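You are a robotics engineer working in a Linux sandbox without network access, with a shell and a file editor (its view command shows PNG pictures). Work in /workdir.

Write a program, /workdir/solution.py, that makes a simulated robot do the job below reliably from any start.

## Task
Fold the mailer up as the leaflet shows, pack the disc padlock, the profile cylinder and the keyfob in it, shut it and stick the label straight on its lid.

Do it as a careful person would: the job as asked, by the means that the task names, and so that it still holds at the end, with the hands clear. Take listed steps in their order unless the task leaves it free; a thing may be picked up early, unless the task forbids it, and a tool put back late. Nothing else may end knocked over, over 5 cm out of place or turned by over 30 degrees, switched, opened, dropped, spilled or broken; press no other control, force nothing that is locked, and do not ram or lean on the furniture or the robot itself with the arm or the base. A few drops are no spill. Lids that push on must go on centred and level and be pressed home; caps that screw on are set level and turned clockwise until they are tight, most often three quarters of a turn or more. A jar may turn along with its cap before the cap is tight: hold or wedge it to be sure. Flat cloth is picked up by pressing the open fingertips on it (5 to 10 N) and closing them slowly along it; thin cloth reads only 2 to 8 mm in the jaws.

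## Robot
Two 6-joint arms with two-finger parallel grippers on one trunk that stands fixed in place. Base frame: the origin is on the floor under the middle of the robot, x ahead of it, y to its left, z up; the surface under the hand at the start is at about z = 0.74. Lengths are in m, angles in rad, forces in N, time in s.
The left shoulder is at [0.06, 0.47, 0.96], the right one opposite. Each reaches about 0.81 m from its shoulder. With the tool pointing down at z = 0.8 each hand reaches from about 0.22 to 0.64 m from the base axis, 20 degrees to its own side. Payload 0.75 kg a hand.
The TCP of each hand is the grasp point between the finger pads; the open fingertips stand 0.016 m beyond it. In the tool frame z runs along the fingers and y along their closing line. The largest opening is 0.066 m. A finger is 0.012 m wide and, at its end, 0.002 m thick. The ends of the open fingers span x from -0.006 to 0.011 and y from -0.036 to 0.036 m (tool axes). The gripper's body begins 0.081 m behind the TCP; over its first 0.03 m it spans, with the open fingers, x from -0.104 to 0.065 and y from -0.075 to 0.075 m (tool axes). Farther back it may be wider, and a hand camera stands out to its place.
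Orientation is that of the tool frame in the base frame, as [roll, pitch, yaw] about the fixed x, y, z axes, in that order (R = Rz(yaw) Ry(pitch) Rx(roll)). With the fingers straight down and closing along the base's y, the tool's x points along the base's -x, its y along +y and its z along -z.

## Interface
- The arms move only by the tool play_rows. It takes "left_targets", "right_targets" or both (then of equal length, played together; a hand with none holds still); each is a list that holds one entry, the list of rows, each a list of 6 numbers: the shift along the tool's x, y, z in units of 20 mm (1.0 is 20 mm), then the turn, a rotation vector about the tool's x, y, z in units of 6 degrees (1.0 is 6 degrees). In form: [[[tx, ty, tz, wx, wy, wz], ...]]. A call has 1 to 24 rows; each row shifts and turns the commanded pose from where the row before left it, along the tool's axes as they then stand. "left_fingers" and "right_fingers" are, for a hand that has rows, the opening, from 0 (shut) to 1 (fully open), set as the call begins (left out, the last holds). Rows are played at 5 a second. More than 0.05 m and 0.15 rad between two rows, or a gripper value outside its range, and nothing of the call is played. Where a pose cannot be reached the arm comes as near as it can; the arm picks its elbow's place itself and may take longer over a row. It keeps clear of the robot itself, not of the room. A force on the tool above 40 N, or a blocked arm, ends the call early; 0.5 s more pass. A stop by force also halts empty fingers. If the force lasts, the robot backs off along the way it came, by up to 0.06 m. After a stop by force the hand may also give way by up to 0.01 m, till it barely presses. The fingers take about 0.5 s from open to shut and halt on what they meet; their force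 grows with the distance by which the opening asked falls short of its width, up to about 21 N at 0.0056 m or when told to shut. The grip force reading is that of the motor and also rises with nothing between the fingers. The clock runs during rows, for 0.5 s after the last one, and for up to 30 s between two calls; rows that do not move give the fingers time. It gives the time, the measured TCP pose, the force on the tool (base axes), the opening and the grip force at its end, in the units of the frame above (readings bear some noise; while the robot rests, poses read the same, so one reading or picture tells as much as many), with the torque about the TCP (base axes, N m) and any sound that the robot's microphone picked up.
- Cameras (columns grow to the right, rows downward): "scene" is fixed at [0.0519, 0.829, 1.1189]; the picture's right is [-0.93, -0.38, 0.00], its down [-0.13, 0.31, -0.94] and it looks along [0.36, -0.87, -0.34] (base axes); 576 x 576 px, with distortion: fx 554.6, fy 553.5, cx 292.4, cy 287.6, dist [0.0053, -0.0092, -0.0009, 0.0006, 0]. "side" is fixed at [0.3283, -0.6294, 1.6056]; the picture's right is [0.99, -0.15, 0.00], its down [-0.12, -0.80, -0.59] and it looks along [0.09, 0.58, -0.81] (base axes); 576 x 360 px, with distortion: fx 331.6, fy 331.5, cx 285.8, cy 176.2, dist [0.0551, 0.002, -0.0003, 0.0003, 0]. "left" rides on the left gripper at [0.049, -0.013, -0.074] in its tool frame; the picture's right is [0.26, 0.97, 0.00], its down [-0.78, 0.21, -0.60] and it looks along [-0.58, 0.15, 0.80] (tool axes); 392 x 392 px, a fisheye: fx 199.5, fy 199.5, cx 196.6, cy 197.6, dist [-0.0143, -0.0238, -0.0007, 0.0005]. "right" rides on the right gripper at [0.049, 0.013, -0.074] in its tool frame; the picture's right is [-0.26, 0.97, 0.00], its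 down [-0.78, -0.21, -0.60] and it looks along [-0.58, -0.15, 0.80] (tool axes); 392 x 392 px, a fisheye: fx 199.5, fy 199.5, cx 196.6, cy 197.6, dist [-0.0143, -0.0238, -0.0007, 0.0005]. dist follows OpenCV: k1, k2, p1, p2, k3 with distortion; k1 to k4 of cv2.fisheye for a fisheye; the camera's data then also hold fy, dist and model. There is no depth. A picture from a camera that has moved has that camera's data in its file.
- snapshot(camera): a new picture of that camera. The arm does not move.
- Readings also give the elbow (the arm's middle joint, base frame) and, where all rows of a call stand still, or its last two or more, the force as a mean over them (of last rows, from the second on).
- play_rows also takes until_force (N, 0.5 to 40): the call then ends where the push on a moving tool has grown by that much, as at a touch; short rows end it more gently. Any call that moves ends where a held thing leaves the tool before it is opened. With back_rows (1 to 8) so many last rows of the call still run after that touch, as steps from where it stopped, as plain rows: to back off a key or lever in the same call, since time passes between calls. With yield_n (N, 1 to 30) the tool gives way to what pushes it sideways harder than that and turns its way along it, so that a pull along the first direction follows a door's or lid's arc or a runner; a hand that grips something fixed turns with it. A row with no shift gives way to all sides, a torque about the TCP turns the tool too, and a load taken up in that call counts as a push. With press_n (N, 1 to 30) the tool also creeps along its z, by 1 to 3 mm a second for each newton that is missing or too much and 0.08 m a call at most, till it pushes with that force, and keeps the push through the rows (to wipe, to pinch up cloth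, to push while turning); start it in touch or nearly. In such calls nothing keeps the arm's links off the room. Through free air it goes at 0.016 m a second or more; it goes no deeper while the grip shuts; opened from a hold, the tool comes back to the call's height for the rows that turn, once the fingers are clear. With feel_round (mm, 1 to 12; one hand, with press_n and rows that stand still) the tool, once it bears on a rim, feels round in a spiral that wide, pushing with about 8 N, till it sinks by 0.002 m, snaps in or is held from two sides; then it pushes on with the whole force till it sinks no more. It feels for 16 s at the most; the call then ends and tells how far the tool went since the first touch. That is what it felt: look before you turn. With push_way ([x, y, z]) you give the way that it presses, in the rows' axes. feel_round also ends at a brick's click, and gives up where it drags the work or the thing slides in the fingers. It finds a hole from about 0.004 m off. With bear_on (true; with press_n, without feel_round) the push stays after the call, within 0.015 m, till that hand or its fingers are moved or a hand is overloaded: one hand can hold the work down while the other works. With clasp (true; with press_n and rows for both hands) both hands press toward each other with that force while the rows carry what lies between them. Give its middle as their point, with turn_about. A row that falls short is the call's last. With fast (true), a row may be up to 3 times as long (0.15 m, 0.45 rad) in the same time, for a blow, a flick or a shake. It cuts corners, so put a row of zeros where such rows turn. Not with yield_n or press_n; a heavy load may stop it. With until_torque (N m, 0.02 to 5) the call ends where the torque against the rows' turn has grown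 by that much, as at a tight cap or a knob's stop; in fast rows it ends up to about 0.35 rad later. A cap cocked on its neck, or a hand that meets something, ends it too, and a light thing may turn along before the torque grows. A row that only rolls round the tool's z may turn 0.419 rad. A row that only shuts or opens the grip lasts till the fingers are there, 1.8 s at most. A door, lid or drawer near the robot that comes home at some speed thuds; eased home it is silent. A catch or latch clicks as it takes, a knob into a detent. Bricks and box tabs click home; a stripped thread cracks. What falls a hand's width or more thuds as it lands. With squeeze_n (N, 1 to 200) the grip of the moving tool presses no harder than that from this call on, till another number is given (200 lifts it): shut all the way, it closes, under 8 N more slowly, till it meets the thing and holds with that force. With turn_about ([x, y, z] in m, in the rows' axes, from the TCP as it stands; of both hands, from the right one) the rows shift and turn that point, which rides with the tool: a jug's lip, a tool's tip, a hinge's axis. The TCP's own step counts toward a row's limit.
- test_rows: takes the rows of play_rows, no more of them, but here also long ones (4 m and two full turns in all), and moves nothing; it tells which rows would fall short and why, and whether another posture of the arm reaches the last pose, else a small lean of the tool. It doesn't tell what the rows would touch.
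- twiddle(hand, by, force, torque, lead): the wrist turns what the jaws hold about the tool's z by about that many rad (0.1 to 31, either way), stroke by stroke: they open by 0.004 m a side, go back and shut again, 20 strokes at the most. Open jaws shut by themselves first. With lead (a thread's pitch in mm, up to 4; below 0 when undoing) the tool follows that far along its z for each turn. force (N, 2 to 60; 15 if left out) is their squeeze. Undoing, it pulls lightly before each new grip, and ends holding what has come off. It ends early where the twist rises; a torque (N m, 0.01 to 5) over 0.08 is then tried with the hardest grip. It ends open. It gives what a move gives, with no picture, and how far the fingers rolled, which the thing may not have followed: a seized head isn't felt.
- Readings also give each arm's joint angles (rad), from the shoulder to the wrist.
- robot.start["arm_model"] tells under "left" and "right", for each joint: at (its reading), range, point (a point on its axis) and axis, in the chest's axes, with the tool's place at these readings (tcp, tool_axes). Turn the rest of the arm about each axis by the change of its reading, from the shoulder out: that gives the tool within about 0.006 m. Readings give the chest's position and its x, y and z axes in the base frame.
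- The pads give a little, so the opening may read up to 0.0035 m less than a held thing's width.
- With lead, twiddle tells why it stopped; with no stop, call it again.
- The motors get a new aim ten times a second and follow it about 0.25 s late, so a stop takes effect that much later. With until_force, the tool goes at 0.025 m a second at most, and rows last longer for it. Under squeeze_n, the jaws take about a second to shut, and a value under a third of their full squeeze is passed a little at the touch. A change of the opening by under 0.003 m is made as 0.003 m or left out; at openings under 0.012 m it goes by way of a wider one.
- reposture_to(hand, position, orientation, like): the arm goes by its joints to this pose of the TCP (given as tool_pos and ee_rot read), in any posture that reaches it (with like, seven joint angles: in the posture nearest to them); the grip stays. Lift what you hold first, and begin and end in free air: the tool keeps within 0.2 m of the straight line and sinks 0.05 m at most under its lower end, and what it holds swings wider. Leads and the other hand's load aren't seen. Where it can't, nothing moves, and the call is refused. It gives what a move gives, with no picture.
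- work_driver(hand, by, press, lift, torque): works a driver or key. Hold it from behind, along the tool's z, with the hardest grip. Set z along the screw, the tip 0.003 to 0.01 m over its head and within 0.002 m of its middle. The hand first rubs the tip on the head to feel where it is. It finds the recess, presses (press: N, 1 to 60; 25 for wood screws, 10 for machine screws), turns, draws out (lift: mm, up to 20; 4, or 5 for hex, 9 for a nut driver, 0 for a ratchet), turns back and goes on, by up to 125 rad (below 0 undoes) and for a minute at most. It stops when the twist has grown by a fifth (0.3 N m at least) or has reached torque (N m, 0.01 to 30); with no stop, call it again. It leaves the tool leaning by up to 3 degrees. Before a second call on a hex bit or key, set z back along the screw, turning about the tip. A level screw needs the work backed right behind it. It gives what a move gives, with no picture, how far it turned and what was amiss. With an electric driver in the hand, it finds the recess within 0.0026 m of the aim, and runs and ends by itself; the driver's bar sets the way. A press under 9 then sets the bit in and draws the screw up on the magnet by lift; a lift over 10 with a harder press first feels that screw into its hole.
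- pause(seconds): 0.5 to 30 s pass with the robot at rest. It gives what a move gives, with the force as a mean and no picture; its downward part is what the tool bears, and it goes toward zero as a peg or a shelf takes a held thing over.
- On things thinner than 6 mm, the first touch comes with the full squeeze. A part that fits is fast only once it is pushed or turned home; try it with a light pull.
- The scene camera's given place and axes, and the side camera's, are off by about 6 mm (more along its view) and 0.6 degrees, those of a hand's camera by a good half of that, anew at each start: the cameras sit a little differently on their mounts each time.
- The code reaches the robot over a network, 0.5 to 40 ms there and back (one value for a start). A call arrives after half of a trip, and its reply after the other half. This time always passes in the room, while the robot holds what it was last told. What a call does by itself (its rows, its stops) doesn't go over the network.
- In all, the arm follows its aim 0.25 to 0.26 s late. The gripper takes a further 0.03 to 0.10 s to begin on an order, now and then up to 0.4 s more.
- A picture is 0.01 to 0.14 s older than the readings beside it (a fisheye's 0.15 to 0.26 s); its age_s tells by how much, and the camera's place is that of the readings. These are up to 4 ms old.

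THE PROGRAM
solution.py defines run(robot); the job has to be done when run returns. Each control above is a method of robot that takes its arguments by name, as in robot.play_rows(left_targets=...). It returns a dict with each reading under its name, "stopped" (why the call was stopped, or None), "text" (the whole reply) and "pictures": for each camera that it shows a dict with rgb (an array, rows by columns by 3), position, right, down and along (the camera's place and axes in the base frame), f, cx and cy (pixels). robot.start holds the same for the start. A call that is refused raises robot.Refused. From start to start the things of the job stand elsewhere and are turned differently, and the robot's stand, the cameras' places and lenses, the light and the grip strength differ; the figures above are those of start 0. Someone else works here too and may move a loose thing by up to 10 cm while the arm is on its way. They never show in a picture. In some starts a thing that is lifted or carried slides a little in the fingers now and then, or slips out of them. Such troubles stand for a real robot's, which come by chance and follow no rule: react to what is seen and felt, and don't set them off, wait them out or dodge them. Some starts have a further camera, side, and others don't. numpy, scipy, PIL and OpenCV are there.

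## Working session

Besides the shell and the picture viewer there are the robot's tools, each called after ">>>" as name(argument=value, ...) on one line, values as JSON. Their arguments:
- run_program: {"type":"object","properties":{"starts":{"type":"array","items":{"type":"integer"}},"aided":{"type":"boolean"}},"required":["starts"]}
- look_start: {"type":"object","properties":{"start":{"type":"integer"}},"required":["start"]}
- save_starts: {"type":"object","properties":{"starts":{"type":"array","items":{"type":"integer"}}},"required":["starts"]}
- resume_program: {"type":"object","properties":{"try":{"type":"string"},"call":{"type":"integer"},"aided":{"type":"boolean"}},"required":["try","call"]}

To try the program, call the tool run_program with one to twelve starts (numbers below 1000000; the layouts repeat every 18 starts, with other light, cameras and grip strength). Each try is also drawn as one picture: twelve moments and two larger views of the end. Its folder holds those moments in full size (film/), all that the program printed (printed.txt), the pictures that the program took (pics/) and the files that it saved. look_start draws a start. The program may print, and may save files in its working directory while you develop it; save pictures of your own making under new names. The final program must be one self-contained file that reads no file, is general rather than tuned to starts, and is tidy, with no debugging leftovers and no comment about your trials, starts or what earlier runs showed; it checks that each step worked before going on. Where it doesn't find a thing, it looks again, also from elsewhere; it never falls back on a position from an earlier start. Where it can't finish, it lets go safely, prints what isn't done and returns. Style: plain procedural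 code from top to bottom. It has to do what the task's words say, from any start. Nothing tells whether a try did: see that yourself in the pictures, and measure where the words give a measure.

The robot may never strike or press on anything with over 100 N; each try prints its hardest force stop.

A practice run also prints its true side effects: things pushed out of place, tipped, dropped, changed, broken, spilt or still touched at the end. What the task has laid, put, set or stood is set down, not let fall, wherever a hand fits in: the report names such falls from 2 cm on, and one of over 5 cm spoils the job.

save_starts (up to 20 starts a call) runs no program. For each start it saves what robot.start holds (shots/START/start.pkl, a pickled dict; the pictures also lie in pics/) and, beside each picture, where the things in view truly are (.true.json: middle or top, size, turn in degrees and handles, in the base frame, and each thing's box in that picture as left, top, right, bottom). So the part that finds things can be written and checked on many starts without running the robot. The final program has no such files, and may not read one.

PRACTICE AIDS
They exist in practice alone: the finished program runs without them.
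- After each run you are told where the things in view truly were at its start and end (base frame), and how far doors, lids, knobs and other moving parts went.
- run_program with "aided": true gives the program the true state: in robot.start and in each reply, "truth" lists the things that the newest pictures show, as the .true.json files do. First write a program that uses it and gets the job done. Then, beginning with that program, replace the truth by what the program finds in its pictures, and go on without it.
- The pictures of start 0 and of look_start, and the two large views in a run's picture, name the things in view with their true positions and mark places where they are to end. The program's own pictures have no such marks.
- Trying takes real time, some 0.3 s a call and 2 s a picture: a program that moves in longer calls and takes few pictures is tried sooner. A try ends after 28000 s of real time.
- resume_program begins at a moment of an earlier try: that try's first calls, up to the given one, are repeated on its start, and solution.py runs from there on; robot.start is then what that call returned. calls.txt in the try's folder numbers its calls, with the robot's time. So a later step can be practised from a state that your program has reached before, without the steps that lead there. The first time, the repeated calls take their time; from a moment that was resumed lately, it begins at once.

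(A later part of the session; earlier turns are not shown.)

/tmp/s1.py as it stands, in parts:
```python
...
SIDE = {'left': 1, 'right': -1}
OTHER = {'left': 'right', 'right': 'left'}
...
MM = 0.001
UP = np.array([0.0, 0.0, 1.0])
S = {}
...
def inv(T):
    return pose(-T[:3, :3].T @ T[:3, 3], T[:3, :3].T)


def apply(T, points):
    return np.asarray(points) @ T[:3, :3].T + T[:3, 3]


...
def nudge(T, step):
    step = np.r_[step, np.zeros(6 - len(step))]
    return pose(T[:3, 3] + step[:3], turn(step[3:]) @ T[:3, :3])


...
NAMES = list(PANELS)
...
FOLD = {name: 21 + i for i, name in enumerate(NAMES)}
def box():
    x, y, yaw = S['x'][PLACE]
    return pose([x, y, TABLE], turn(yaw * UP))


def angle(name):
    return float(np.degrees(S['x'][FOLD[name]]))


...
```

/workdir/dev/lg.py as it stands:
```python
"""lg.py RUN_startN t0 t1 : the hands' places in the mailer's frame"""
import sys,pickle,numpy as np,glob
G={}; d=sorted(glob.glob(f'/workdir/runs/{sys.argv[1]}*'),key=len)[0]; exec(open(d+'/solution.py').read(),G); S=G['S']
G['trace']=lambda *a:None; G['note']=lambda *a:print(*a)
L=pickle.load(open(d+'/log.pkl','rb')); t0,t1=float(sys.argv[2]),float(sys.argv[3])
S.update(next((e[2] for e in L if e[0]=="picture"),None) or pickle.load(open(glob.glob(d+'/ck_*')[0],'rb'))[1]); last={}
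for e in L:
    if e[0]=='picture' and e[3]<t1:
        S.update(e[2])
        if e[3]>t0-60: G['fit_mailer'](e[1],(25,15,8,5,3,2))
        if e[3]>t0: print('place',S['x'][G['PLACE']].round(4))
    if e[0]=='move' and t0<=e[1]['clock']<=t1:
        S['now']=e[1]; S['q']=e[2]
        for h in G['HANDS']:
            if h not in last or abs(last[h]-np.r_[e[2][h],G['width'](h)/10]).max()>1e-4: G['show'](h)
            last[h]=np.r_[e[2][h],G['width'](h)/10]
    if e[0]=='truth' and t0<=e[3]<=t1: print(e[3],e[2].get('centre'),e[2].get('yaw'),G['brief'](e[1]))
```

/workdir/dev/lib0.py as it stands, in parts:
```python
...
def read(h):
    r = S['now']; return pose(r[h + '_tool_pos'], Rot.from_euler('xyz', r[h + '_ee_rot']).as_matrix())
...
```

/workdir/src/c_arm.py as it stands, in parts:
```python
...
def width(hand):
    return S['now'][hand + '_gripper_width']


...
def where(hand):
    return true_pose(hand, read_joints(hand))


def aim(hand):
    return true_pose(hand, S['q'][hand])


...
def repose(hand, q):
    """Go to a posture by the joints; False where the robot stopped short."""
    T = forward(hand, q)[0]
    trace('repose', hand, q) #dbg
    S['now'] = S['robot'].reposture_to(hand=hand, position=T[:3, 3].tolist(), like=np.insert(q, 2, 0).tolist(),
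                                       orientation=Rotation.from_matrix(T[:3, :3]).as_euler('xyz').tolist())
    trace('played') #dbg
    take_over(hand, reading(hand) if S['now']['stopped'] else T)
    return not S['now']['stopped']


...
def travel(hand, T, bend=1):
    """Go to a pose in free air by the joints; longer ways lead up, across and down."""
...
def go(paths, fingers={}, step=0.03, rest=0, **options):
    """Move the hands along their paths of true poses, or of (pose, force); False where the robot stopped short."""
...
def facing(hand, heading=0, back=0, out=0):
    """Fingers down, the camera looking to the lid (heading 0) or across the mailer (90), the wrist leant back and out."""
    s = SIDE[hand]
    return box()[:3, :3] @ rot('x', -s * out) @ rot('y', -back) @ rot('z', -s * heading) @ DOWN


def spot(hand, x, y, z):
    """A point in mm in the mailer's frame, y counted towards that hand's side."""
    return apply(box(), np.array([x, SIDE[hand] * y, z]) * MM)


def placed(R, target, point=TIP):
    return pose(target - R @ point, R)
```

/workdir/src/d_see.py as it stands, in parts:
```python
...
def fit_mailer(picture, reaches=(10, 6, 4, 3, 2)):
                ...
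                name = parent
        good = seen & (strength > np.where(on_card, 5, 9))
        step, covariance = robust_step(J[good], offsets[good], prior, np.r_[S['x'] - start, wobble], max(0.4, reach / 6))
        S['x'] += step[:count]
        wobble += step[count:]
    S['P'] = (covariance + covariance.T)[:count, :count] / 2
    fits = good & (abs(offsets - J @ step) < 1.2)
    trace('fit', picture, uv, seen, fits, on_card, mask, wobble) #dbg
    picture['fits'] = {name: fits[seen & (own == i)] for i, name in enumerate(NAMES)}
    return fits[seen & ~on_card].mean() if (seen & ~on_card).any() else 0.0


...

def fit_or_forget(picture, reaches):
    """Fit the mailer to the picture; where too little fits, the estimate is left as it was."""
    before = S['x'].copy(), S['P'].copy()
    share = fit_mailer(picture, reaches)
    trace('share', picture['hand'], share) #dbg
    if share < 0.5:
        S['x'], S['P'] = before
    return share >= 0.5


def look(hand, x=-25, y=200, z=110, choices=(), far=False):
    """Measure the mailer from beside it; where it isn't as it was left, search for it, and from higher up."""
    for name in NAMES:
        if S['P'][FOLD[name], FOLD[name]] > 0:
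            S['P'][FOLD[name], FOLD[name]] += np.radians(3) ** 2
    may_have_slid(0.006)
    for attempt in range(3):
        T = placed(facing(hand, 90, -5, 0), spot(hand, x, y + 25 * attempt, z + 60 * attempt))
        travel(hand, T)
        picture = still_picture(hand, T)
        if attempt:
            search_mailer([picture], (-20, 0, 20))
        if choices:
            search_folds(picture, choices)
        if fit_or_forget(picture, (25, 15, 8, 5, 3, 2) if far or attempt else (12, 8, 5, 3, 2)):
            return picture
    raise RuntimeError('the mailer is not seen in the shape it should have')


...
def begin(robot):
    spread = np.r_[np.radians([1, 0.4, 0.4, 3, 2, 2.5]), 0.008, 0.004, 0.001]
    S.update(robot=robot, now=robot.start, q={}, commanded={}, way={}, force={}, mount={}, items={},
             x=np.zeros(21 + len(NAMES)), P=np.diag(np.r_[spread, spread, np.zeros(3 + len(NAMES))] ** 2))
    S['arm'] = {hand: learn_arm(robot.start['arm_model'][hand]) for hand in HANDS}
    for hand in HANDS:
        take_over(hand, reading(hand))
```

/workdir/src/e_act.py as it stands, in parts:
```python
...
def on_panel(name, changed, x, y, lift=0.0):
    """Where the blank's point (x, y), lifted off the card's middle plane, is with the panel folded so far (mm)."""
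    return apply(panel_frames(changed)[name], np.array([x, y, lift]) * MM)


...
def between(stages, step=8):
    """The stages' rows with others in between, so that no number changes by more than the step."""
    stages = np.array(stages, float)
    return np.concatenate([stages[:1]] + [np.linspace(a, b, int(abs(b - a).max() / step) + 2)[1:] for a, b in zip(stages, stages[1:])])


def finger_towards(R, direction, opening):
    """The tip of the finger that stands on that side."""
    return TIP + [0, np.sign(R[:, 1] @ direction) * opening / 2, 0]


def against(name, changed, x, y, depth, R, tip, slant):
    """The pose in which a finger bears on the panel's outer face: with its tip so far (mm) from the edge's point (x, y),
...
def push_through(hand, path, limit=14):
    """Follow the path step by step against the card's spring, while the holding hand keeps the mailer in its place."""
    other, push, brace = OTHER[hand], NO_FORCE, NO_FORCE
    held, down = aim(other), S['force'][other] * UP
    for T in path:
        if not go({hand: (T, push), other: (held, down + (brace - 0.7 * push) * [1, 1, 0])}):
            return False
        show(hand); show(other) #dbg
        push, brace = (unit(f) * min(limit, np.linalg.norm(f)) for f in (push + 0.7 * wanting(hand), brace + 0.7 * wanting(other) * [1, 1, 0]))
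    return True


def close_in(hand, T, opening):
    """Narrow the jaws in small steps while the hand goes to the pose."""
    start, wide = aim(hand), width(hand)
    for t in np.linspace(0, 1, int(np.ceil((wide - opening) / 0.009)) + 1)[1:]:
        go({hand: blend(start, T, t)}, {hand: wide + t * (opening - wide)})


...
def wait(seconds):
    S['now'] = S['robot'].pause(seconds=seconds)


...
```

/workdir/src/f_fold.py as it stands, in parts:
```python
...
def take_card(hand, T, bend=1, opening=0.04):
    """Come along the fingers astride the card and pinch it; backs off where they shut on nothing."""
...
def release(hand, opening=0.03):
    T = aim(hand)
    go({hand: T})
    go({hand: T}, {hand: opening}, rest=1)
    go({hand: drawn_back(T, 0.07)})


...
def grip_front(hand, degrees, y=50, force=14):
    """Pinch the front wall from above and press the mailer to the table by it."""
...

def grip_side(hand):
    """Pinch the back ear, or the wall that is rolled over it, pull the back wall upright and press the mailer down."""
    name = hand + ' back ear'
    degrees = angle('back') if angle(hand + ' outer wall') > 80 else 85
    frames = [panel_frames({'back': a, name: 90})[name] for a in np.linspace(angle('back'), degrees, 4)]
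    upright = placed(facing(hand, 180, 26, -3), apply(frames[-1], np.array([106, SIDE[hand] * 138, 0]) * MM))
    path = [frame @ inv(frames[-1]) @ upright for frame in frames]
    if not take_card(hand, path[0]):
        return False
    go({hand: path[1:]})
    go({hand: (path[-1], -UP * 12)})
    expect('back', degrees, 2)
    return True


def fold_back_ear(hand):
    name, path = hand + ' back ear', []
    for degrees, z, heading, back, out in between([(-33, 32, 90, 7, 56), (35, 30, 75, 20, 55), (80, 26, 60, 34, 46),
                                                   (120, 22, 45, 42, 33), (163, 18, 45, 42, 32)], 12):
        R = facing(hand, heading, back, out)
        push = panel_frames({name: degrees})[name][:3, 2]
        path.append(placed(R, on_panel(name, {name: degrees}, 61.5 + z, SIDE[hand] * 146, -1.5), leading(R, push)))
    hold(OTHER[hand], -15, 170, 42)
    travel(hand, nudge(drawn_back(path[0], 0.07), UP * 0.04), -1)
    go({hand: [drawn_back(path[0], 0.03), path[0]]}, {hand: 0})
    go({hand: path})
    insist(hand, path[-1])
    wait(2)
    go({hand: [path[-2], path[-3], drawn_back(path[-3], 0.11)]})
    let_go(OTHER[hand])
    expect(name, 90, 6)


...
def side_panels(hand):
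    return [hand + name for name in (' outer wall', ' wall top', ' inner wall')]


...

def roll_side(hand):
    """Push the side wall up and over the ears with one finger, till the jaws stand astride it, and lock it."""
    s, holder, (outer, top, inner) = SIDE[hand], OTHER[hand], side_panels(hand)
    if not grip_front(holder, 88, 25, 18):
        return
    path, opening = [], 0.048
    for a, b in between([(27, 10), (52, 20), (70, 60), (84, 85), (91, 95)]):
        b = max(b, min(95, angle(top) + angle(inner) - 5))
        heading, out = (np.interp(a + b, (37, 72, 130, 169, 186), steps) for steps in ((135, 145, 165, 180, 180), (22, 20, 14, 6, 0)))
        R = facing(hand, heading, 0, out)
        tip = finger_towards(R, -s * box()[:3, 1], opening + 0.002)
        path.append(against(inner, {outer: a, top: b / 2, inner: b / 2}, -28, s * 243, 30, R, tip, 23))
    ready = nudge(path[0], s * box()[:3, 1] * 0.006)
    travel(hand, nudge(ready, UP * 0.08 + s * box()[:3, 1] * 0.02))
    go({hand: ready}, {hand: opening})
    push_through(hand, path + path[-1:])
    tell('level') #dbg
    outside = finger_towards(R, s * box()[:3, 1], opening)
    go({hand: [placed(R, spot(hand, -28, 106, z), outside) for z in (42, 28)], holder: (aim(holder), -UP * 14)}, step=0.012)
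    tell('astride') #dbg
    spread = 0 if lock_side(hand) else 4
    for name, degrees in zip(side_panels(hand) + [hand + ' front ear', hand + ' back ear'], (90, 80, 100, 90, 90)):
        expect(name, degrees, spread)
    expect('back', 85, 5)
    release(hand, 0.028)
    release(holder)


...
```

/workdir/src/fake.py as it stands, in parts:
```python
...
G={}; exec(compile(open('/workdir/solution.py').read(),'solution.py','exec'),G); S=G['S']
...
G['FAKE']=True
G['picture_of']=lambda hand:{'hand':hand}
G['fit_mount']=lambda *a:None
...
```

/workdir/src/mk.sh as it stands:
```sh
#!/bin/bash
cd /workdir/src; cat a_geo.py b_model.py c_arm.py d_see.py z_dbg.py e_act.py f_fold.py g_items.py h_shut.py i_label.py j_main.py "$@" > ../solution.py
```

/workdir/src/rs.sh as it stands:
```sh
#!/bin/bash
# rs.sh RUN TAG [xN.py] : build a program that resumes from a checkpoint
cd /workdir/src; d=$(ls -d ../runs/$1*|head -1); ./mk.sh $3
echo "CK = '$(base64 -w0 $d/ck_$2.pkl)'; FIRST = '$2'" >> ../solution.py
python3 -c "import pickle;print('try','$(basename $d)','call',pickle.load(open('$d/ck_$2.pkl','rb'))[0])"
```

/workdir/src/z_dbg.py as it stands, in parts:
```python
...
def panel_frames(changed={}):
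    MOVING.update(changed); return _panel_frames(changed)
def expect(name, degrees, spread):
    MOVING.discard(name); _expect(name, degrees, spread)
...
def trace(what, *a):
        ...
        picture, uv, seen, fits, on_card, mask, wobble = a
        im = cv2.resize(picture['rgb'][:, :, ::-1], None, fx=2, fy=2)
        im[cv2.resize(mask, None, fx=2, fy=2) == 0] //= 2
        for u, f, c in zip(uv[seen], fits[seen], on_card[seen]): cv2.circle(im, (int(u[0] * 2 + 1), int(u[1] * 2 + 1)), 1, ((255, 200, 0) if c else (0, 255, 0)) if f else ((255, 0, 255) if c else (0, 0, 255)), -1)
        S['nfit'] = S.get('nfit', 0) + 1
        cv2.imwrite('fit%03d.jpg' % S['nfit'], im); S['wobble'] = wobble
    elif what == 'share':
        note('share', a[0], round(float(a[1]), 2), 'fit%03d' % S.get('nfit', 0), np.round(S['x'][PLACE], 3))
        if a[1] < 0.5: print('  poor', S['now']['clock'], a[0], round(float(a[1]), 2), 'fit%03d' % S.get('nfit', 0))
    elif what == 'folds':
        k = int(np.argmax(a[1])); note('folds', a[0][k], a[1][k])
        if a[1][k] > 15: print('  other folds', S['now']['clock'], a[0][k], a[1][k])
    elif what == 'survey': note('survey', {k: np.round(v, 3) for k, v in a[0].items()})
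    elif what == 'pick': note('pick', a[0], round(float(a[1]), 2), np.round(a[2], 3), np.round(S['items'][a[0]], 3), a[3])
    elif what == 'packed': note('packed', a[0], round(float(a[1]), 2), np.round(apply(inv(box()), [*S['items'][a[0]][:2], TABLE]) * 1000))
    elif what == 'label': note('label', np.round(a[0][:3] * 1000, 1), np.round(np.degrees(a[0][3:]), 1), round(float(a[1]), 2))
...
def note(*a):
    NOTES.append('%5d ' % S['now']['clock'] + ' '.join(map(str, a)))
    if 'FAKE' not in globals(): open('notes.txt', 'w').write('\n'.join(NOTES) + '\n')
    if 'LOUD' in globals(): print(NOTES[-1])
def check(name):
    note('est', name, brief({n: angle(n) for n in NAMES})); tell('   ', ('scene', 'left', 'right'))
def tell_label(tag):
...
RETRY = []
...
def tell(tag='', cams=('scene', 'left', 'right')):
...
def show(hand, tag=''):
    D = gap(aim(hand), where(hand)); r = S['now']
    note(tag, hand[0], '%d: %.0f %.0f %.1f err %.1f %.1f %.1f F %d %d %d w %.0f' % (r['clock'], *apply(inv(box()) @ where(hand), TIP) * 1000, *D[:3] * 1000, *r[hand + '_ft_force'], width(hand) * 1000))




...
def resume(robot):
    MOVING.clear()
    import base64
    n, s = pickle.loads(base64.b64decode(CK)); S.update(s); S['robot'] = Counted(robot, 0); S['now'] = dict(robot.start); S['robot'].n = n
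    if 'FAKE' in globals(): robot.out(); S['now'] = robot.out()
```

```bash
cd /workdir/src; python3 - <<'E'
s=open('d_see.py').read()
s=s.replace("picture['fits'] = {name: fits[seen & (own == i)] for i, name in enumerate(NAMES)}","picture['fits'] = {name: fits[seen & (J[:, FOLD[name]] != 0)] for name in NAMES}")
s=s.replace('''def fit_or_forget(picture, reaches):''','''def fit_or_forget(picture, reaches, least=0.5):''').replace('''    if share < 0.5:
        S['x'], S['P'] = before
    return share >= 0.5''','''    if share < least:
        S['x'], S['P'] = before
    return share >= least''')
s=s.replace("if far or attempt else (12, 8, 5, 3, 2)):","if far or attempt else (12, 8, 5, 3, 2), 0.65 - 0.1 * attempt):")
s=s.replace("mount={}, items={},","mount={}, items={}, clicks=0,")
open('d_see.py','w').write(s)
s=open('c_arm.py').read()
s=s.replace('''        trace('played') #dbg
        if S['now']['stopped'] or''','''        S['clicks'] += S['now']['text'].count('click')
        trace('played') #dbg
        if S['now']['stopped'] or''')
open('c_arm.py','w').write(s)
s=open('f_fold.py').read()
a=s.index('def grip_side'); b=s.index('def fold_back_ear')
s=s[:a]+'''def pull_back_wall(hand):
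    """Draw the back wall upright by its ear, which else stands too high for the side wall to close over it."""
    name = hand + ' back ear'
    frames = [panel_frames({'back': a, name: 90})[name] for a in np.linspace(angle('back'), 89, 4)]
    upright = placed(facing(hand, 180, 26, -3), apply(frames[-1], np.array([106, SIDE[hand] * 138, 0]) * MM))
    path = [frame @ inv(frames[-1]) @ upright for frame in frames]
    if take_card(hand, path[0]):
        go({hand: path[1:] + [(path[-1], -UP * 12)]})
        wait(8)
        tell('pulled') #dbg
        release(hand)
        expect('back', 87, 3)


'''+s[b:]
a=s.index('def roll_side')
s=s[:a]+'''def rolling_path(hand, opening):
    """A finger's way against the straight side wall, till that stands upright with its inner half level."""
    s, (outer, top, inner), path = SIDE[hand], side_panels(hand), []
    for a, b, heading, out in between([(27, 10, 135, 22), (52, 20, 145, 20), (70, 60, 165, 14), (84, 85, 180, 6), (91, 95, 180, 0)]):
        R = facing(hand, heading, 0, out)
        tip = finger_towards(R, -s * box()[:3, 1], opening + 0.002)
        path.append(against(inner, {outer: a, top: b / 2, inner: b / 2}, -28, s * 243, 30, R, tip, 23))
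    return path


def righting_path(hand, opening):
    """The way of the jaws astride a side wall that was rolled before and has sprung back."""
    s, outer, path = SIDE[hand], hand + ' outer wall', []
    for degrees, in between([(min(75, angle(outer) - 15),), (90,)], 6):
        R = facing(hand, 180, 0, 0.75 * (90 - degrees))
        tip = finger_towards(R, s * box()[:3, 1], opening)
        path.append(placed(R, on_panel(outer, {outer: degrees}, -28, s * 164, -2), tip))
    return path


def roll_side(hand):
    """Push the side wall up and over the ears, till the jaws stand astride it, and lock it; False where it gave no click."""
    holder, (outer, top, inner), outward = OTHER[hand], side_panels(hand), SIDE[hand] * box()[:3, 1]
    if not grip_front(holder, 88, 25, 18):
        return False
    standing, opening, R, S['clicks'] = angle(outer) > 80, 0.048, facing(hand, 180, 0, 0), 0
    path = (righting_path if angle(top) + angle(inner) > 50 else rolling_path)(hand, opening)
    ready = nudge(path[0], outward * 0.006)
    travel(hand, nudge(ready, UP * 0.08 + outward * 0.02))
    go({hand: ready}, {hand: opening})
    astride = [placed(R, spot(hand, -28, 106, z), finger_towards(R, outward, opening)) for z in (42, 28)]
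    if push_through(hand, path + path[-1:]) and go({hand: astride, holder: (aim(holder), -UP * 14)}, step=0.012):
        tell('astride') #dbg
        lock_side(hand)
    locked = S['clicks'] >= 2
    for name, degrees in zip(side_panels(hand), (90, 80, 100) if locked else (48, 36, 62)):
        expect(name, degrees, 0 if locked else 8)
    for name in (hand + ' front ear', hand + ' back ear'):
        expect(name, 90, 0 if locked else 4)
    release(hand, 0.028 if locked else opening)
    release(holder)
    return locked or standing


def lock_side(hand):
    """Squeeze the rolled wall so that its tabs cross the floor, then drag them down till both have clicked home."""
    for height in (15, 11, 19):
        T = placed(facing(hand, 180, 0, 0), spot(hand, -28, 100, height))
        close_in(hand, T, 0.028)
        go({hand: [T, nudge(T, UP * 0.003), nudge(T, UP * 0.007)]}, {hand: 0}, rest=5)
        show(hand) #dbg
        if width(hand) < 0.013:
            T = where(hand)
            go({hand: T}, {hand: 0}, rest=2, squeeze_n=6)
            for depth in range(4, 21, 4):
                if S['clicks'] >= 2 or not go({hand: (nudge(T, -UP * depth * MM), -UP * 8)}, rest=1):
                    break
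        go({hand: where(hand)}, {hand: max(0.022, width(hand) + 0.006)}, squeeze_n=200)
        if S['clicks'] >= 2:
            break


def fold(step, hand, name, least, seen_from=-25):
    """Do a folding step and look at it from both sides, again and again till the panel is seen at that angle at least."""
    choices = [{name: degrees} for degrees in (0, 20, 40, 60)]
    if step is roll_side:
        choices = [dict(zip(side_panels(hand), degrees)) for degrees in ((40, 4, 8), (45, 20, 25), (48, 36, 62), (65, 50, 80), (90, 80, 100))]
    for _ in range(4):
        outcome = step(hand)
        fits = np.concatenate([look(viewer, seen_from, choices=choices)['fits'][name] for viewer in (hand, OTHER[hand])])
        check(name, fits) #dbg
        if outcome is not False and angle(name) >= least and fits.sum() >= 0.45 * len(fits):
            return True
        RETRY.append(name) #dbg
    return False
'''
open('f_fold.py','w').write(s)
s=open('j_main.py').read()
for h in ('left','right'):
    s=s.replace("    ('lifting the %s side'"%h,"    ('standing the back wall upright', fold, pull_back_wall, '%s', 'back', 80),\n    ('lifting the %s side'"%(h,h))
open('j_main.py','w').write(s)
s=open('z_dbg.py').read()
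s=s.replace('''def check(name):
    note('est', name, brief''','''def check(name, fits=[0]):
    note('est', name, '%d/%d' % (sum(fits), len(fits)), brief''')
s=s.replace("S.update(s); S['robot']","S.update(s); S.setdefault('clicks', 0); S['robot']")
s=s.replace("if a[1] < 0.5: print('  poor'","if a[1] < 0.65: print('  poor'")
open('z_dbg.py','w').write(s)
s=open('fake.py').read()
s=s.replace("lambda hand:{'hand':hand}","lambda hand:{'hand':hand,'fits':dict.fromkeys(G['NAMES'],[1])}")
open('fake.py','w').write(s)
s=open('e_act.py').read()
s=s.replace("        show(hand); show(other) #dbg\n","")
open('e_act.py','w').write(s)
E
cat > x19.py <<'E'
_lock = lock_side
TRIED = []
def lock_side(hand):
    if hand in TRIED: return _lock(hand)
    TRIED.append(hand)
E
./mk.sh x19.py; python3 fake.py 3 16 | sed -n '/step 10/,$p'
```

```text
== step 10
== step 11
== step 12
   411.0 CLOSE left inner wall left -1 [-28.  82.  28.]
   413.0 CLOSE other left 4 [-28.  82.  98.]
   414.7 CLOSE other right 4 [-63. -25.  48.]
   428.4 NEAR LIMIT/JUMP left [-28. 117.  61.] [0.53 0.32 2.12 0.74 0.59 3.05] [ 0.05 -0.01 -0.04 -0.18 -0.    0.19]
   429.1 UNREACHABLE left [-28. 112.  63.] 0.022 [0.58 0.33 2.07 0.56 0.61 3.05]
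   440.4 UNREACHABLE left [-29.  79.  60.] 0.0098 [ 0.79  0.47  1.76 -0.    0.91  3.05]
   444.2 CLOSE left back ear left 8 [-29.  81.  27.]
   451.5 NEAR LIMIT/JUMP left [-29.  97.  22.] [ 0.76  0.52  1.84 -0.    0.78  3.05] [0. 0. 0. 0. 0. 0.]
   454.0 CLOSE left outer wall left 0 [-29.  97.  22.]
   454.0 CLOSE left wall top left 3 [-29.  97.  22.]
   454.0 CLOSE left inner wall left -1 [-29.  97.  22.]
   456.0 CLOSE left wing left 8 [-29.  97.  69.]
   459.7 REPOSE left wing left 9 [-29.  97.  92.]
== step 13
== step 14
== step 15
   530.2 CLOSE right inner wall right -1 [-28. -82.  28.]
   532.2 CLOSE other right 4 [-28. -82.  98.]
   533.9 CLOSE other left 6 [-63.  25.  48.]
   546.0 UNREACHABLE right [ -28. -128.   56.] 0.0163 [0.8  0.56 1.77 0.89 0.53 3.05]
   562.1 CLOSE right wing right 8 [-29. -83.  64.]
   562.1 UNREACHABLE right [-30. -78.  62.] 0.011 [ 1.01  0.9   0.95 -0.    1.29  3.05]
   564.6 CLOSE lid right 7 [-30. -78.  62.]
   568.8 CLOSE right back ear right 6 [-29. -84.  25.]
   577.1 NEAR LIMIT/JUMP right [-30. -97.  22.] [ 0.99  0.89  1.11 -0.    1.14  3.05] [0. 0. 0. 0. 0. 0.]
   579.6 CLOSE right outer wall right -1 [-30. -97.  22.]
   579.6 CLOSE right wall top right 3 [-30. -97.  22.]
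   579.6 CLOSE right inner wall right 0 [-30. -97.  22.]
   580.5 CLOSE right outer wall right -1 [-30. -97.  22.]
   580.5 CLOSE right wall top right 3 [-30. -97.  22.]
   580.5 CLOSE right inner wall right 0 [-30. -97.  22.]
   580.5 CLOSE right back ear right 7 [-30. -97.  22.]
   580.5 NEAR LIMIT/JUMP right [-30. -97.  45.] [ 0.99  0.85  1.1  -0.    1.19  3.05] [ 0.   -0.04 -0.01  0.    0.05 -0.  ]
   581.6 CLOSE right wing right 6 [-30. -97.  69.]
   585.3 REPOSE lid right 11 [-30. -96.  92.]
   585.3 REPOSE tuck right 12 [-30. -96.  92.]
time 589.7 retries ['left outer wall', 'right outer wall']
calls 732 time 589.7
```

```bash
cd /workdir/src; sed -i 's/R = facing(hand, 180, 0, 0.75 \* (90 - degrees))/R = facing(hand, 180 - 0.8 * (90 - degrees), 0, 0.7 * (90 - degrees))/; s/grip_front(holder, 88, 25, 18)/grip_front(holder, 88, 33, 18)/' f_fold.py; ./mk.sh x19.py; for k in 3 15; do python3 fake.py $k 16 | sed -n '/step 10/,$p' | grep -v 'CLOSE \(left\|right\) \(outer\|inner\|wall\|back\)'; done
```

```text
== step 10
== step 11
== step 12
   424.5 NEAR LIMIT/JUMP left [-11. 148.  44.] [ 0.31  0.43  2.18  1.22  0.71 -3.05] [ 0.02  0.08 -0.01  0.09 -0.04 -0.09]
   427.0 CLOSE left wing left 6 [-12. 137.  49.]
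== step 13
== step 14
== step 15
   534.4 CLOSE right wing right 6 [ -12. -137.   49.]
time 559.5 retries ['left outer wall', 'right outer wall']
calls 735 time 559.5
== step 10
== step 11
== step 12
   418.8 NEAR LIMIT/JUMP left [-11. 148.  44.] [ 0.26  0.47  2.09  1.08  0.8  -3.05] [ 0.02  0.08 -0.    0.07 -0.05 -0.08]
   420.6 NEAR LIMIT/JUMP left [-12. 137.  49.] [ 0.32  0.43  2.08  1.    0.75 -2.99] [ 0.05 -0.04 -0.01 -0.09 -0.04  0.05]
   421.3 CLOSE left wing left 6 [-12. 137.  49.]
== step 13
== step 14
== step 15
   528.5 CLOSE right wing right 6 [ -12. -137.   49.]
time 553.6 retries ['left outer wall', 'right outer wall']
calls 734 time 553.6
```

```bash
cd /workdir/src; sed -i 's/180 - 0.8 \* (90 - degrees), 0, 0.7 \* (90 - degrees)/180 - 0.9 * (90 - degrees), 6, 0.55 * (90 - degrees)/' f_fold.py; ./mk.sh x19.py; for k in 3 15; do python3 fake.py $k 16 | sed -n '/step 10/,$p' | grep -v 'CLOSE \(left\|right\) \(outer\|inner\|wall\|back\)'; done; cat > x19.py <<'E'
_lock = lock_side
TRIED = ['left']
def lock_side(hand):
    if hand in TRIED: return _lock(hand)
    TRIED.append(hand)
LAST = 16
E
./rs.sh 058_start3 10 x19.py
```

```text
== step 10
== step 11
== step 12
   427.0 CLOSE left wing left 5 [-11. 138.  47.]
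== step 13
== step 14
== step 15
   534.4 CLOSE right wing right 7 [ -11. -138.   47.]
time 559.5 retries ['left outer wall', 'right outer wall']
calls 735 time 559.5
== step 10
== step 11
== step 12
   421.3 CLOSE left wing left 5 [-11. 138.  47.]
== step 13
== step 14
== step 15
   528.5 CLOSE right wing right 7 [ -11. -138.   47.]
time 553.6 retries ['left outer wall', 'right outer wall']
calls 734 time 553.6
try 058_start3 call 493
```

>>> resume_program(try="058_start3", call=493, aided=true)

```text
start 3: the program ran to its end; ended at 1027 s after 312 calls; force stops 4, the hardest at 40 N; side effects: none; picture: runs/061_start3/film.png
truly, at the start (base frame, m): mailer middle [0.271, 0.135, 0.741], turned -105.0 degrees; disc padlock middle [0.439, 0.44, 0.749], turned 42.0 degrees; mailer inside top [0.275, 0.134, 0.743], turned -105.0 degrees; profile cylinder middle [0.481, 0.286, 0.748], turned 109.0 degrees; keyfob middle [0.601, 0.202, 0.748], turned 162.0 degrees; label middle [0.533, -0.281, 0.815], turned -101.0 degrees; mailer right back ear middle [0.33, -0.012, 0.741], turned to 0.0 degrees (shut 90.0, open 0.0); mailer right outer wall middle [0.237, 0.003, 0.741], turned to 0.0 degrees (shut 90.0, open 0.0); mailer right wall top middle [0.227, -0.033, 0.741], turned to 0.0 degrees (shut 90.0, open 0.0); mailer right inner wall middle [0.218, -0.068, 0.741], turned to 0.0 degrees (shut 90.0, open 0.0); mailer back wall middle [0.363, 0.111, 0.741], turned to -0.0 degrees (shut 90.0, open 0.0); mailer right front ear middle [0.148, 0.036, 0.741], turned to -0.0 degrees (shut 90.0, open 0.0); mailer right lid wing middle [0.425, -0.026, 0.741], turned to 0.0 degrees (shut 90.0, open 0.0); mailer left inner wall middle [0.324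, 0.339, 0.741], turned to 0.0 degrees (shut 90.0, open 0.0); mailer front wall middle [0.179, 0.159, 0.741], turned to 0.0 degrees (shut 90.0, open 0.0); mailer lid middle [0.454, 0.088, 0.741], turned to -0.0 degrees (shut 90.0, open 0.0)
truly, at the end (base frame, m): mailer middle [0.392, 0.078, 0.741], turned -89.0 degrees; disc padlock middle [0.456, 0.482, 0.749], turned -90.0 degrees; mailer inside top [0.396, 0.078, 0.743], turned -89.0 degrees; profile cylinder middle [0.339, 0.521, 0.748], turned 0.0 degrees; keyfob middle [0.533, 0.54, 0.748], turned 0.0 degrees; label middle [0.533, -0.281, 0.815], turned -101.0 degrees; mailer left lid wing middle [0.461, 0.196, 0.869], turned to 4.7 degrees (shut 90.0, open 0.0); mailer right lid wing middle [0.469, -0.037, 0.868], turned to 0.1 degrees (shut 90.0, open 0.0); mailer tuck flap middle [0.474, 0.08, 0.957], turned to 0.0 degrees (shut 90.0, open 0.0); mailer left inner wall middle [0.389, 0.193, 0.814], turned to 71.3 degrees (shut 90.0, open 0.0); mailer left wall top middle [0.388, 0.223, 0.798], turned to 34.2 degrees (shut 90.0, open 0.0); mailer lid middle [0.466, 0.08, 0.868], turned to 1.0 degrees (shut 90.0, open 0.0); mailer left front ear middle [0.353, 0.175, 0.775], turned to 92.9 degrees (shut 90.0, open 0.0); mailer left outer wall middle [0.389, 0.202, 0.768], turned to 51.6 degrees (shut 90.0, open 0.0); mailer right front ear middle [0.358, -0.021, 0.775], turned to 93.3 degrees (shut 90.0, open 0.0); mailer left back ear middle [0.427, 0.177, 0.776], turned to 92.4 degrees (shut 90.0, open 0.0)
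truly, parts that move: mailer right back ear turns from 90 (shut) to 0 (open) degrees: 0 at the start, -15.3 to 164.3 on the way, 94 at the end; mailer right outer wall turns from 90 (shut) to 0 (open) degrees: 0 at the start, -2.6 to 5.3 on the way, 0 at the end; mailer right wall top turns from 90 (shut) to 0 (open) degrees: 0 at the start, -0.1 to 3.2 on the way, 0.2 at the end; mailer right inner wall turns from 90 (shut) to 0 (open) degrees: 0 at the start, 0 to 0.8 on the way, 0.7 at the end; mailer back wall turns from 90 (shut) to 0 (open) degrees: -0 at the start, -0 to 92 on the way, 83.8 at the end; mailer right front ear turns from 90 (shut) to 0 (open) degrees: -0 at the start, -17.8 to 166.2 on the way, 93.3 at the end; mailer right lid wing turns from 90 (shut) to 0 (open) degrees: 0 at the start, 0 to 0.1 on the way, 0.1 at the end; mailer left inner wall turns from 90 (shut) to 0 (open) degrees: 0 at the start, 0 to 121.8 on the way, 71.3 at the end
  other folds 921.3 {'left outer wall': 90, 'left wall top': 80, 'left inner wall': 100} 84.0
  other folds 965.4 {'left outer wall': 90, 'left wall top': 80, 'left inner wall': 100} 22.0
Stopped at locking the left side: it did not work. Not done: locking the left side, standing the back wall upright, lifting the right side, locking the right side, packing the profile cylinder, packing the keyfob, packing the disc padlock, folding the right wing, folding the left wing, shutting the lid, sticking the label on.
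time 1026.8 retries ['left outer wall', 'left outer wall', 'left outer wall', 'left outer wall']
```

```bash
cd /workdir/runs; cat $(ls -d 061*)/notes.txt | cut -c1-190
```

```text
  699 == step 10 standing the back wall upright
  719 TRUE pulled (-1 0 1 tilt 0) back=91 front=86 lid=2 LBE=88 LFE=93 LW=4
  731 folds {'back': 60} -170.8
  731 share left 0.91 fit028 [0.394 0.089 0.06 ]
  733 folds {'back': 60} -115.0
  733 share right 0.89 fit029 [0.395 0.087 0.063]
  733 est back 124/144 back=84 front=87 lid=3 LBE=87 LFE=90 LW=5 RBE=92 RFE=91
  733 TRUE     (-2 3 0 tilt 0) front=86 LFE=93 LW=4 RFE=93
  733 == step 11 lifting the left side
  782 folds {'left outer wall': 40} 0.0
  782 share left 0.86 fit030 [0.395 0.088 0.072]
  790 folds {'left outer wall': 40} -7.0
  790 share right 0.85 fit031 [0.395 0.085 0.072]
  790 est left outer wall 103/117 back=78 front=87 LOW=45 LWT=6 LIW=12 LBE=88 LFE=92 LW=7 RBE=92 RFE=93
  790 TRUE     (-2 4 0 tilt 0) front=87 LOW=37 LWT=4 LIW=9 LFE=93 LW=4 RFE=93
  790 == step 12 locking the left side
  825 TRUE astride (-3 2 0 tilt 0) back=79 front=90 LOW=90 LWT=58 LIW=79 LBE=94 LFE=93 RBE=94 RFE=93
  830  l 830: -28 101 20.7 err 0.4 1.2 -1.3 F 2 -2 -10 w 8
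  839  l 839: -33 104 8.3 err -4.5 3.1 -9.7 F 2 -2 -18 w 8
  845    ! 845.3 stopped in row 2 (left hand): the force on the tool passed its limit at 40 N (the readings are from after the stop); the commanded pose is now the measured one []
  848  l 848: -26 108 22.0 err 1.6 7.7 -4.0 F 1 2 -15 w 9
  870 folds {'left outer wall': 48, 'left wall top': 36, 'left inner wall': 62} 0.0
  870 share left 0.82 fit032 [0.393 0.088 0.077]
  878 folds {'left outer wall': 90, 'left wall top': 80, 'left inner wall': 100} 9.0
  878 share right 0.84 fit033 [0.393 0.086 0.081]
  878 est left outer wall 130/166 back=81 front=87 lid=3 LOW=51 LWT=31 LIW=74 LBE=90 LFE=90 LW=5 RBE=92 RFE=92
  878 TRUE     (-2 3 0 tilt 0) front=87 LOW=52 LWT=34 LIW=72 LFE=90 LW=4 RFE=93
  908    ! 908.4 stopped in row 4 (left hand): the force on the tool passed its limit at 40 N (the readings are from after the stop); the commanded pose is now the measured one []
  921 folds {'left outer wall': 90, 'left wall top': 80, 'left inner wall': 100} 84.0
  921 share left 0.78 fit034 [0.394 0.093 0.049]
  929 folds {'left outer wall': 90, 'left wall top': 80, 'left inner wall': 100} -29.4
  929 share right 0.8 fit035 [0.394 0.082 0.054]
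  929 est left outer wall 61/157 back=83 front=87 LOW=99 LWT=82 LIW=100 LBE=94 LFE=90 LW=5 RBE=92 RFE=89
  929 TRUE     (-1 3 0 tilt 0) front=87 LOW=52 LWT=32 LIW=72 LFE=90 LW=5 RFE=93
  952    ! 952.5 stopped in row 2 (left hand): the force on the tool passed its limit at 40 N (the readings are from after the stop); the commanded pose is now the measured one []
  965 folds {'left outer wall': 90, 'left wall top': 80, 'left inner wall': 100} 22.0
  965 share left 0.78 fit036 [0.393 0.09  0.035]
  973 folds {'left outer wall': 90, 'left wall top': 80, 'left inner wall': 100} -51.8
  973 share right 0.82 fit037 [0.394 0.079 0.036]
  973 est left outer wall 45/130 back=83 front=87 LOW=103 LWT=83 LIW=100 LBE=94 LFE=90 LW=5 RBE=92 RFE=89
  973 TRUE     (-1 2 0 tilt 0) front=87 LOW=52 LWT=34 LIW=72 LFE=93 LW=5 RFE=93
  998    ! 998.4 stopped in row 2 (left hand): the force on the tool passed its limit at 40 N (the readings are from after the stop); the commanded pose is now the measured one []
 1011 folds {'left outer wall': 65, 'left wall top': 50, 'left inner wall': 80} 3.0
 1011 share left 0.83 fit038 [0.394 0.079 0.022]
 1019 folds {'left outer wall': 65, 'left wall top': 50, 'left inner wall': 80} -0.20000000000000018
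 1019 share right 0.82 fit039 [0.393 0.075 0.023]
 1019 est left outer wall 137/169 back=83 front=87 LOW=53 LWT=28 LIW=75 LBE=96 LFE=94 LW=5 RBE=92 RFE=88
 1019 TRUE     (-1 3 0 tilt 0) front=87 LOW=52 LWT=34 LIW=71 LFE=93 LW=5 RFE=93
 1026 end
```

```bash
cd /workdir/dev; python3 lg.py 061_start3 822 860 | grep -v '^ r'; python3 lg.py 061_start3 896 911 | grep -v '^ r'
```

```text
 l 822: -28 89 75.5 err 0.4 -1.6 0.9 F -5 7 3 w 48
 l 823: -28 87 72.0 err 0.3 1.0 1.9 F -5 7 3 w 48
 l 825: -27 82 28.7 err 0.6 0.1 0.7 F 2 -1 5 w 48
825.2 [0.392, 0.087, 0.742] -86.0 back=79 front=90 LOW=90 LWT=58 LIW=79 LBE=94 LFE=93 RBE=94 RFE=93
 l 826: -27 87 24.1 err 0.6 -1.0 0.4 F 6 -6 0 w 42
 l 826: -27 90 22.2 err 0.7 -4.1 2.8 F 6 -8 -2 w 34
 l 827: -27 93 21.6 err 1.1 -6.6 6.5 F 4 -7 2 w 26
 l 830: -28 101 20.7 err 0.4 1.2 -1.3 F 2 -2 -10 w 8
 l 831: -28 101 20.5 err -0.0 -0.0 -0.2 F 0 -1 6 w 9
 l 832: -28 101 14.2 err -0.2 0.2 -2.6 F 3 -4 8 w 9
 l 833: -29 102 9.2 err -1.1 0.2 -3.5 F 1 -2 9 w 9
 l 834: -29 101 5.1 err -1.9 -0.0 -3.6 F 1 -3 8 w 9
 l 835: -30 102 2.4 err -2.3 0.2 -2.3 F -1 1 12 w 9
 l 836: -30 102 2.4 err -2.2 0.1 1.7 F -1 1 20 w 9
 l 837: -31 104 2.8 err -1.0 2.7 0.4 F 3 -2 -3 w 22
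 l 839: -33 104 8.3 err -4.5 3.1 -9.7 F 2 -2 -18 w 8
 l 840: -34 104 4.4 err -2.0 0.0 -3.9 F 0 -3 0 w 9
 l 842: -35 104 2.7 err -2.4 -0.3 -1.6 F -1 1 15 w 9
 l 843: -35 104 2.6 err -2.3 -0.3 2.3 F -4 3 21 w 9
 l 844: -35 104 2.6 err -2.2 -0.3 6.3 F -7 7 29 w 9
 l 845: -35 103 2.7 err -2.3 -0.5 10.4 F 0 -1 2 w 9
 l 846: -34 103 2.8 err 0.9 -0.4 0.1 F 1 -2 -2 w 22
 l 848: -26 108 22.0 err 1.6 7.7 -4.0 F 1 2 -15 w 9
 l 849: -27 108 21.3 err -0.9 0.6 -0.7 F -1 0 -1 w 9
 l 850: -29 108 17.0 err -2.7 -0.2 -0.9 F -1 -1 4 w 9
 l 851: -29 107 13.4 err -3.3 -0.8 -0.5 F -2 -1 4 w 9
 l 852: -30 106 9.8 err -3.6 -2.0 -0.1 F -1 -1 5 w 9
 l 853: -30 105 7.5 err -3.8 -2.8 1.5 F -1 -2 5 w 9
 l 854: -31 104 2.8 err -4.9 -3.8 0.9 F -5 0 7 w 9
 l 855: -30 102 7.4 err 1.5 -2.2 4.5 F 3 -5 -5 w 22
 l 858: -30 102 7.7 err 1.1 -2.3 4.8 F -3 2 0 w 48
 l 859: -27 101 78.4 err 3.7 -2.3 5.5 F 0 0 -5 w 48
 l 896: -10 168 123.6 err 1.5 1.5 -119.3 F 2 0 2 w 66
 l 897: -4 149 50.2 err 5.2 2.2 5.3 F -7 10 15 w 48
 l 898: -3 148 49.3 err 6.4 7.5 4.4 F -12 14 17 w 47
 l 899: -3 136 56.6 err 8.2 1.4 7.2 F 0 6 5 w 48
 l 900: -2 133 58.7 err 10.0 3.8 5.4 F 4 5 4 w 49
 l 901: -11 124 60.8 err 3.1 0.1 4.3 F 1 5 6 w 49
 l 902: -12 120 61.5 err 4.3 1.8 2.2 F 0 8 16 w 48
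 l 902: -11 117 62.2 err 6.6 5.5 0.9 F 0 12 17 w 48
 l 903: -20 103 62.0 err 0.1 -2.6 -0.7 F 1 6 11 w 48
 l 904: -21 101 62.5 err 1.0 1.7 -1.0 F -1 12 14 w 47
 l 905: -22 96 62.9 err 1.9 3.0 -0.8 F -1 14 16 w 48
 l 905: -21 91 63.5 err 4.2 4.1 0.2 F 0 14 15 w 49
 l 906: -21 91 64.4 err 6.7 9.7 2.1 F -3 23 21 w 49
 l 908: -20 89 64.4 err 6.6 7.7 36.0 F 0 -1 1 w 49
 l 909: -20 89 64.4 err -0.0 -0.1 0.0 F 3 -4 0 w 49
```

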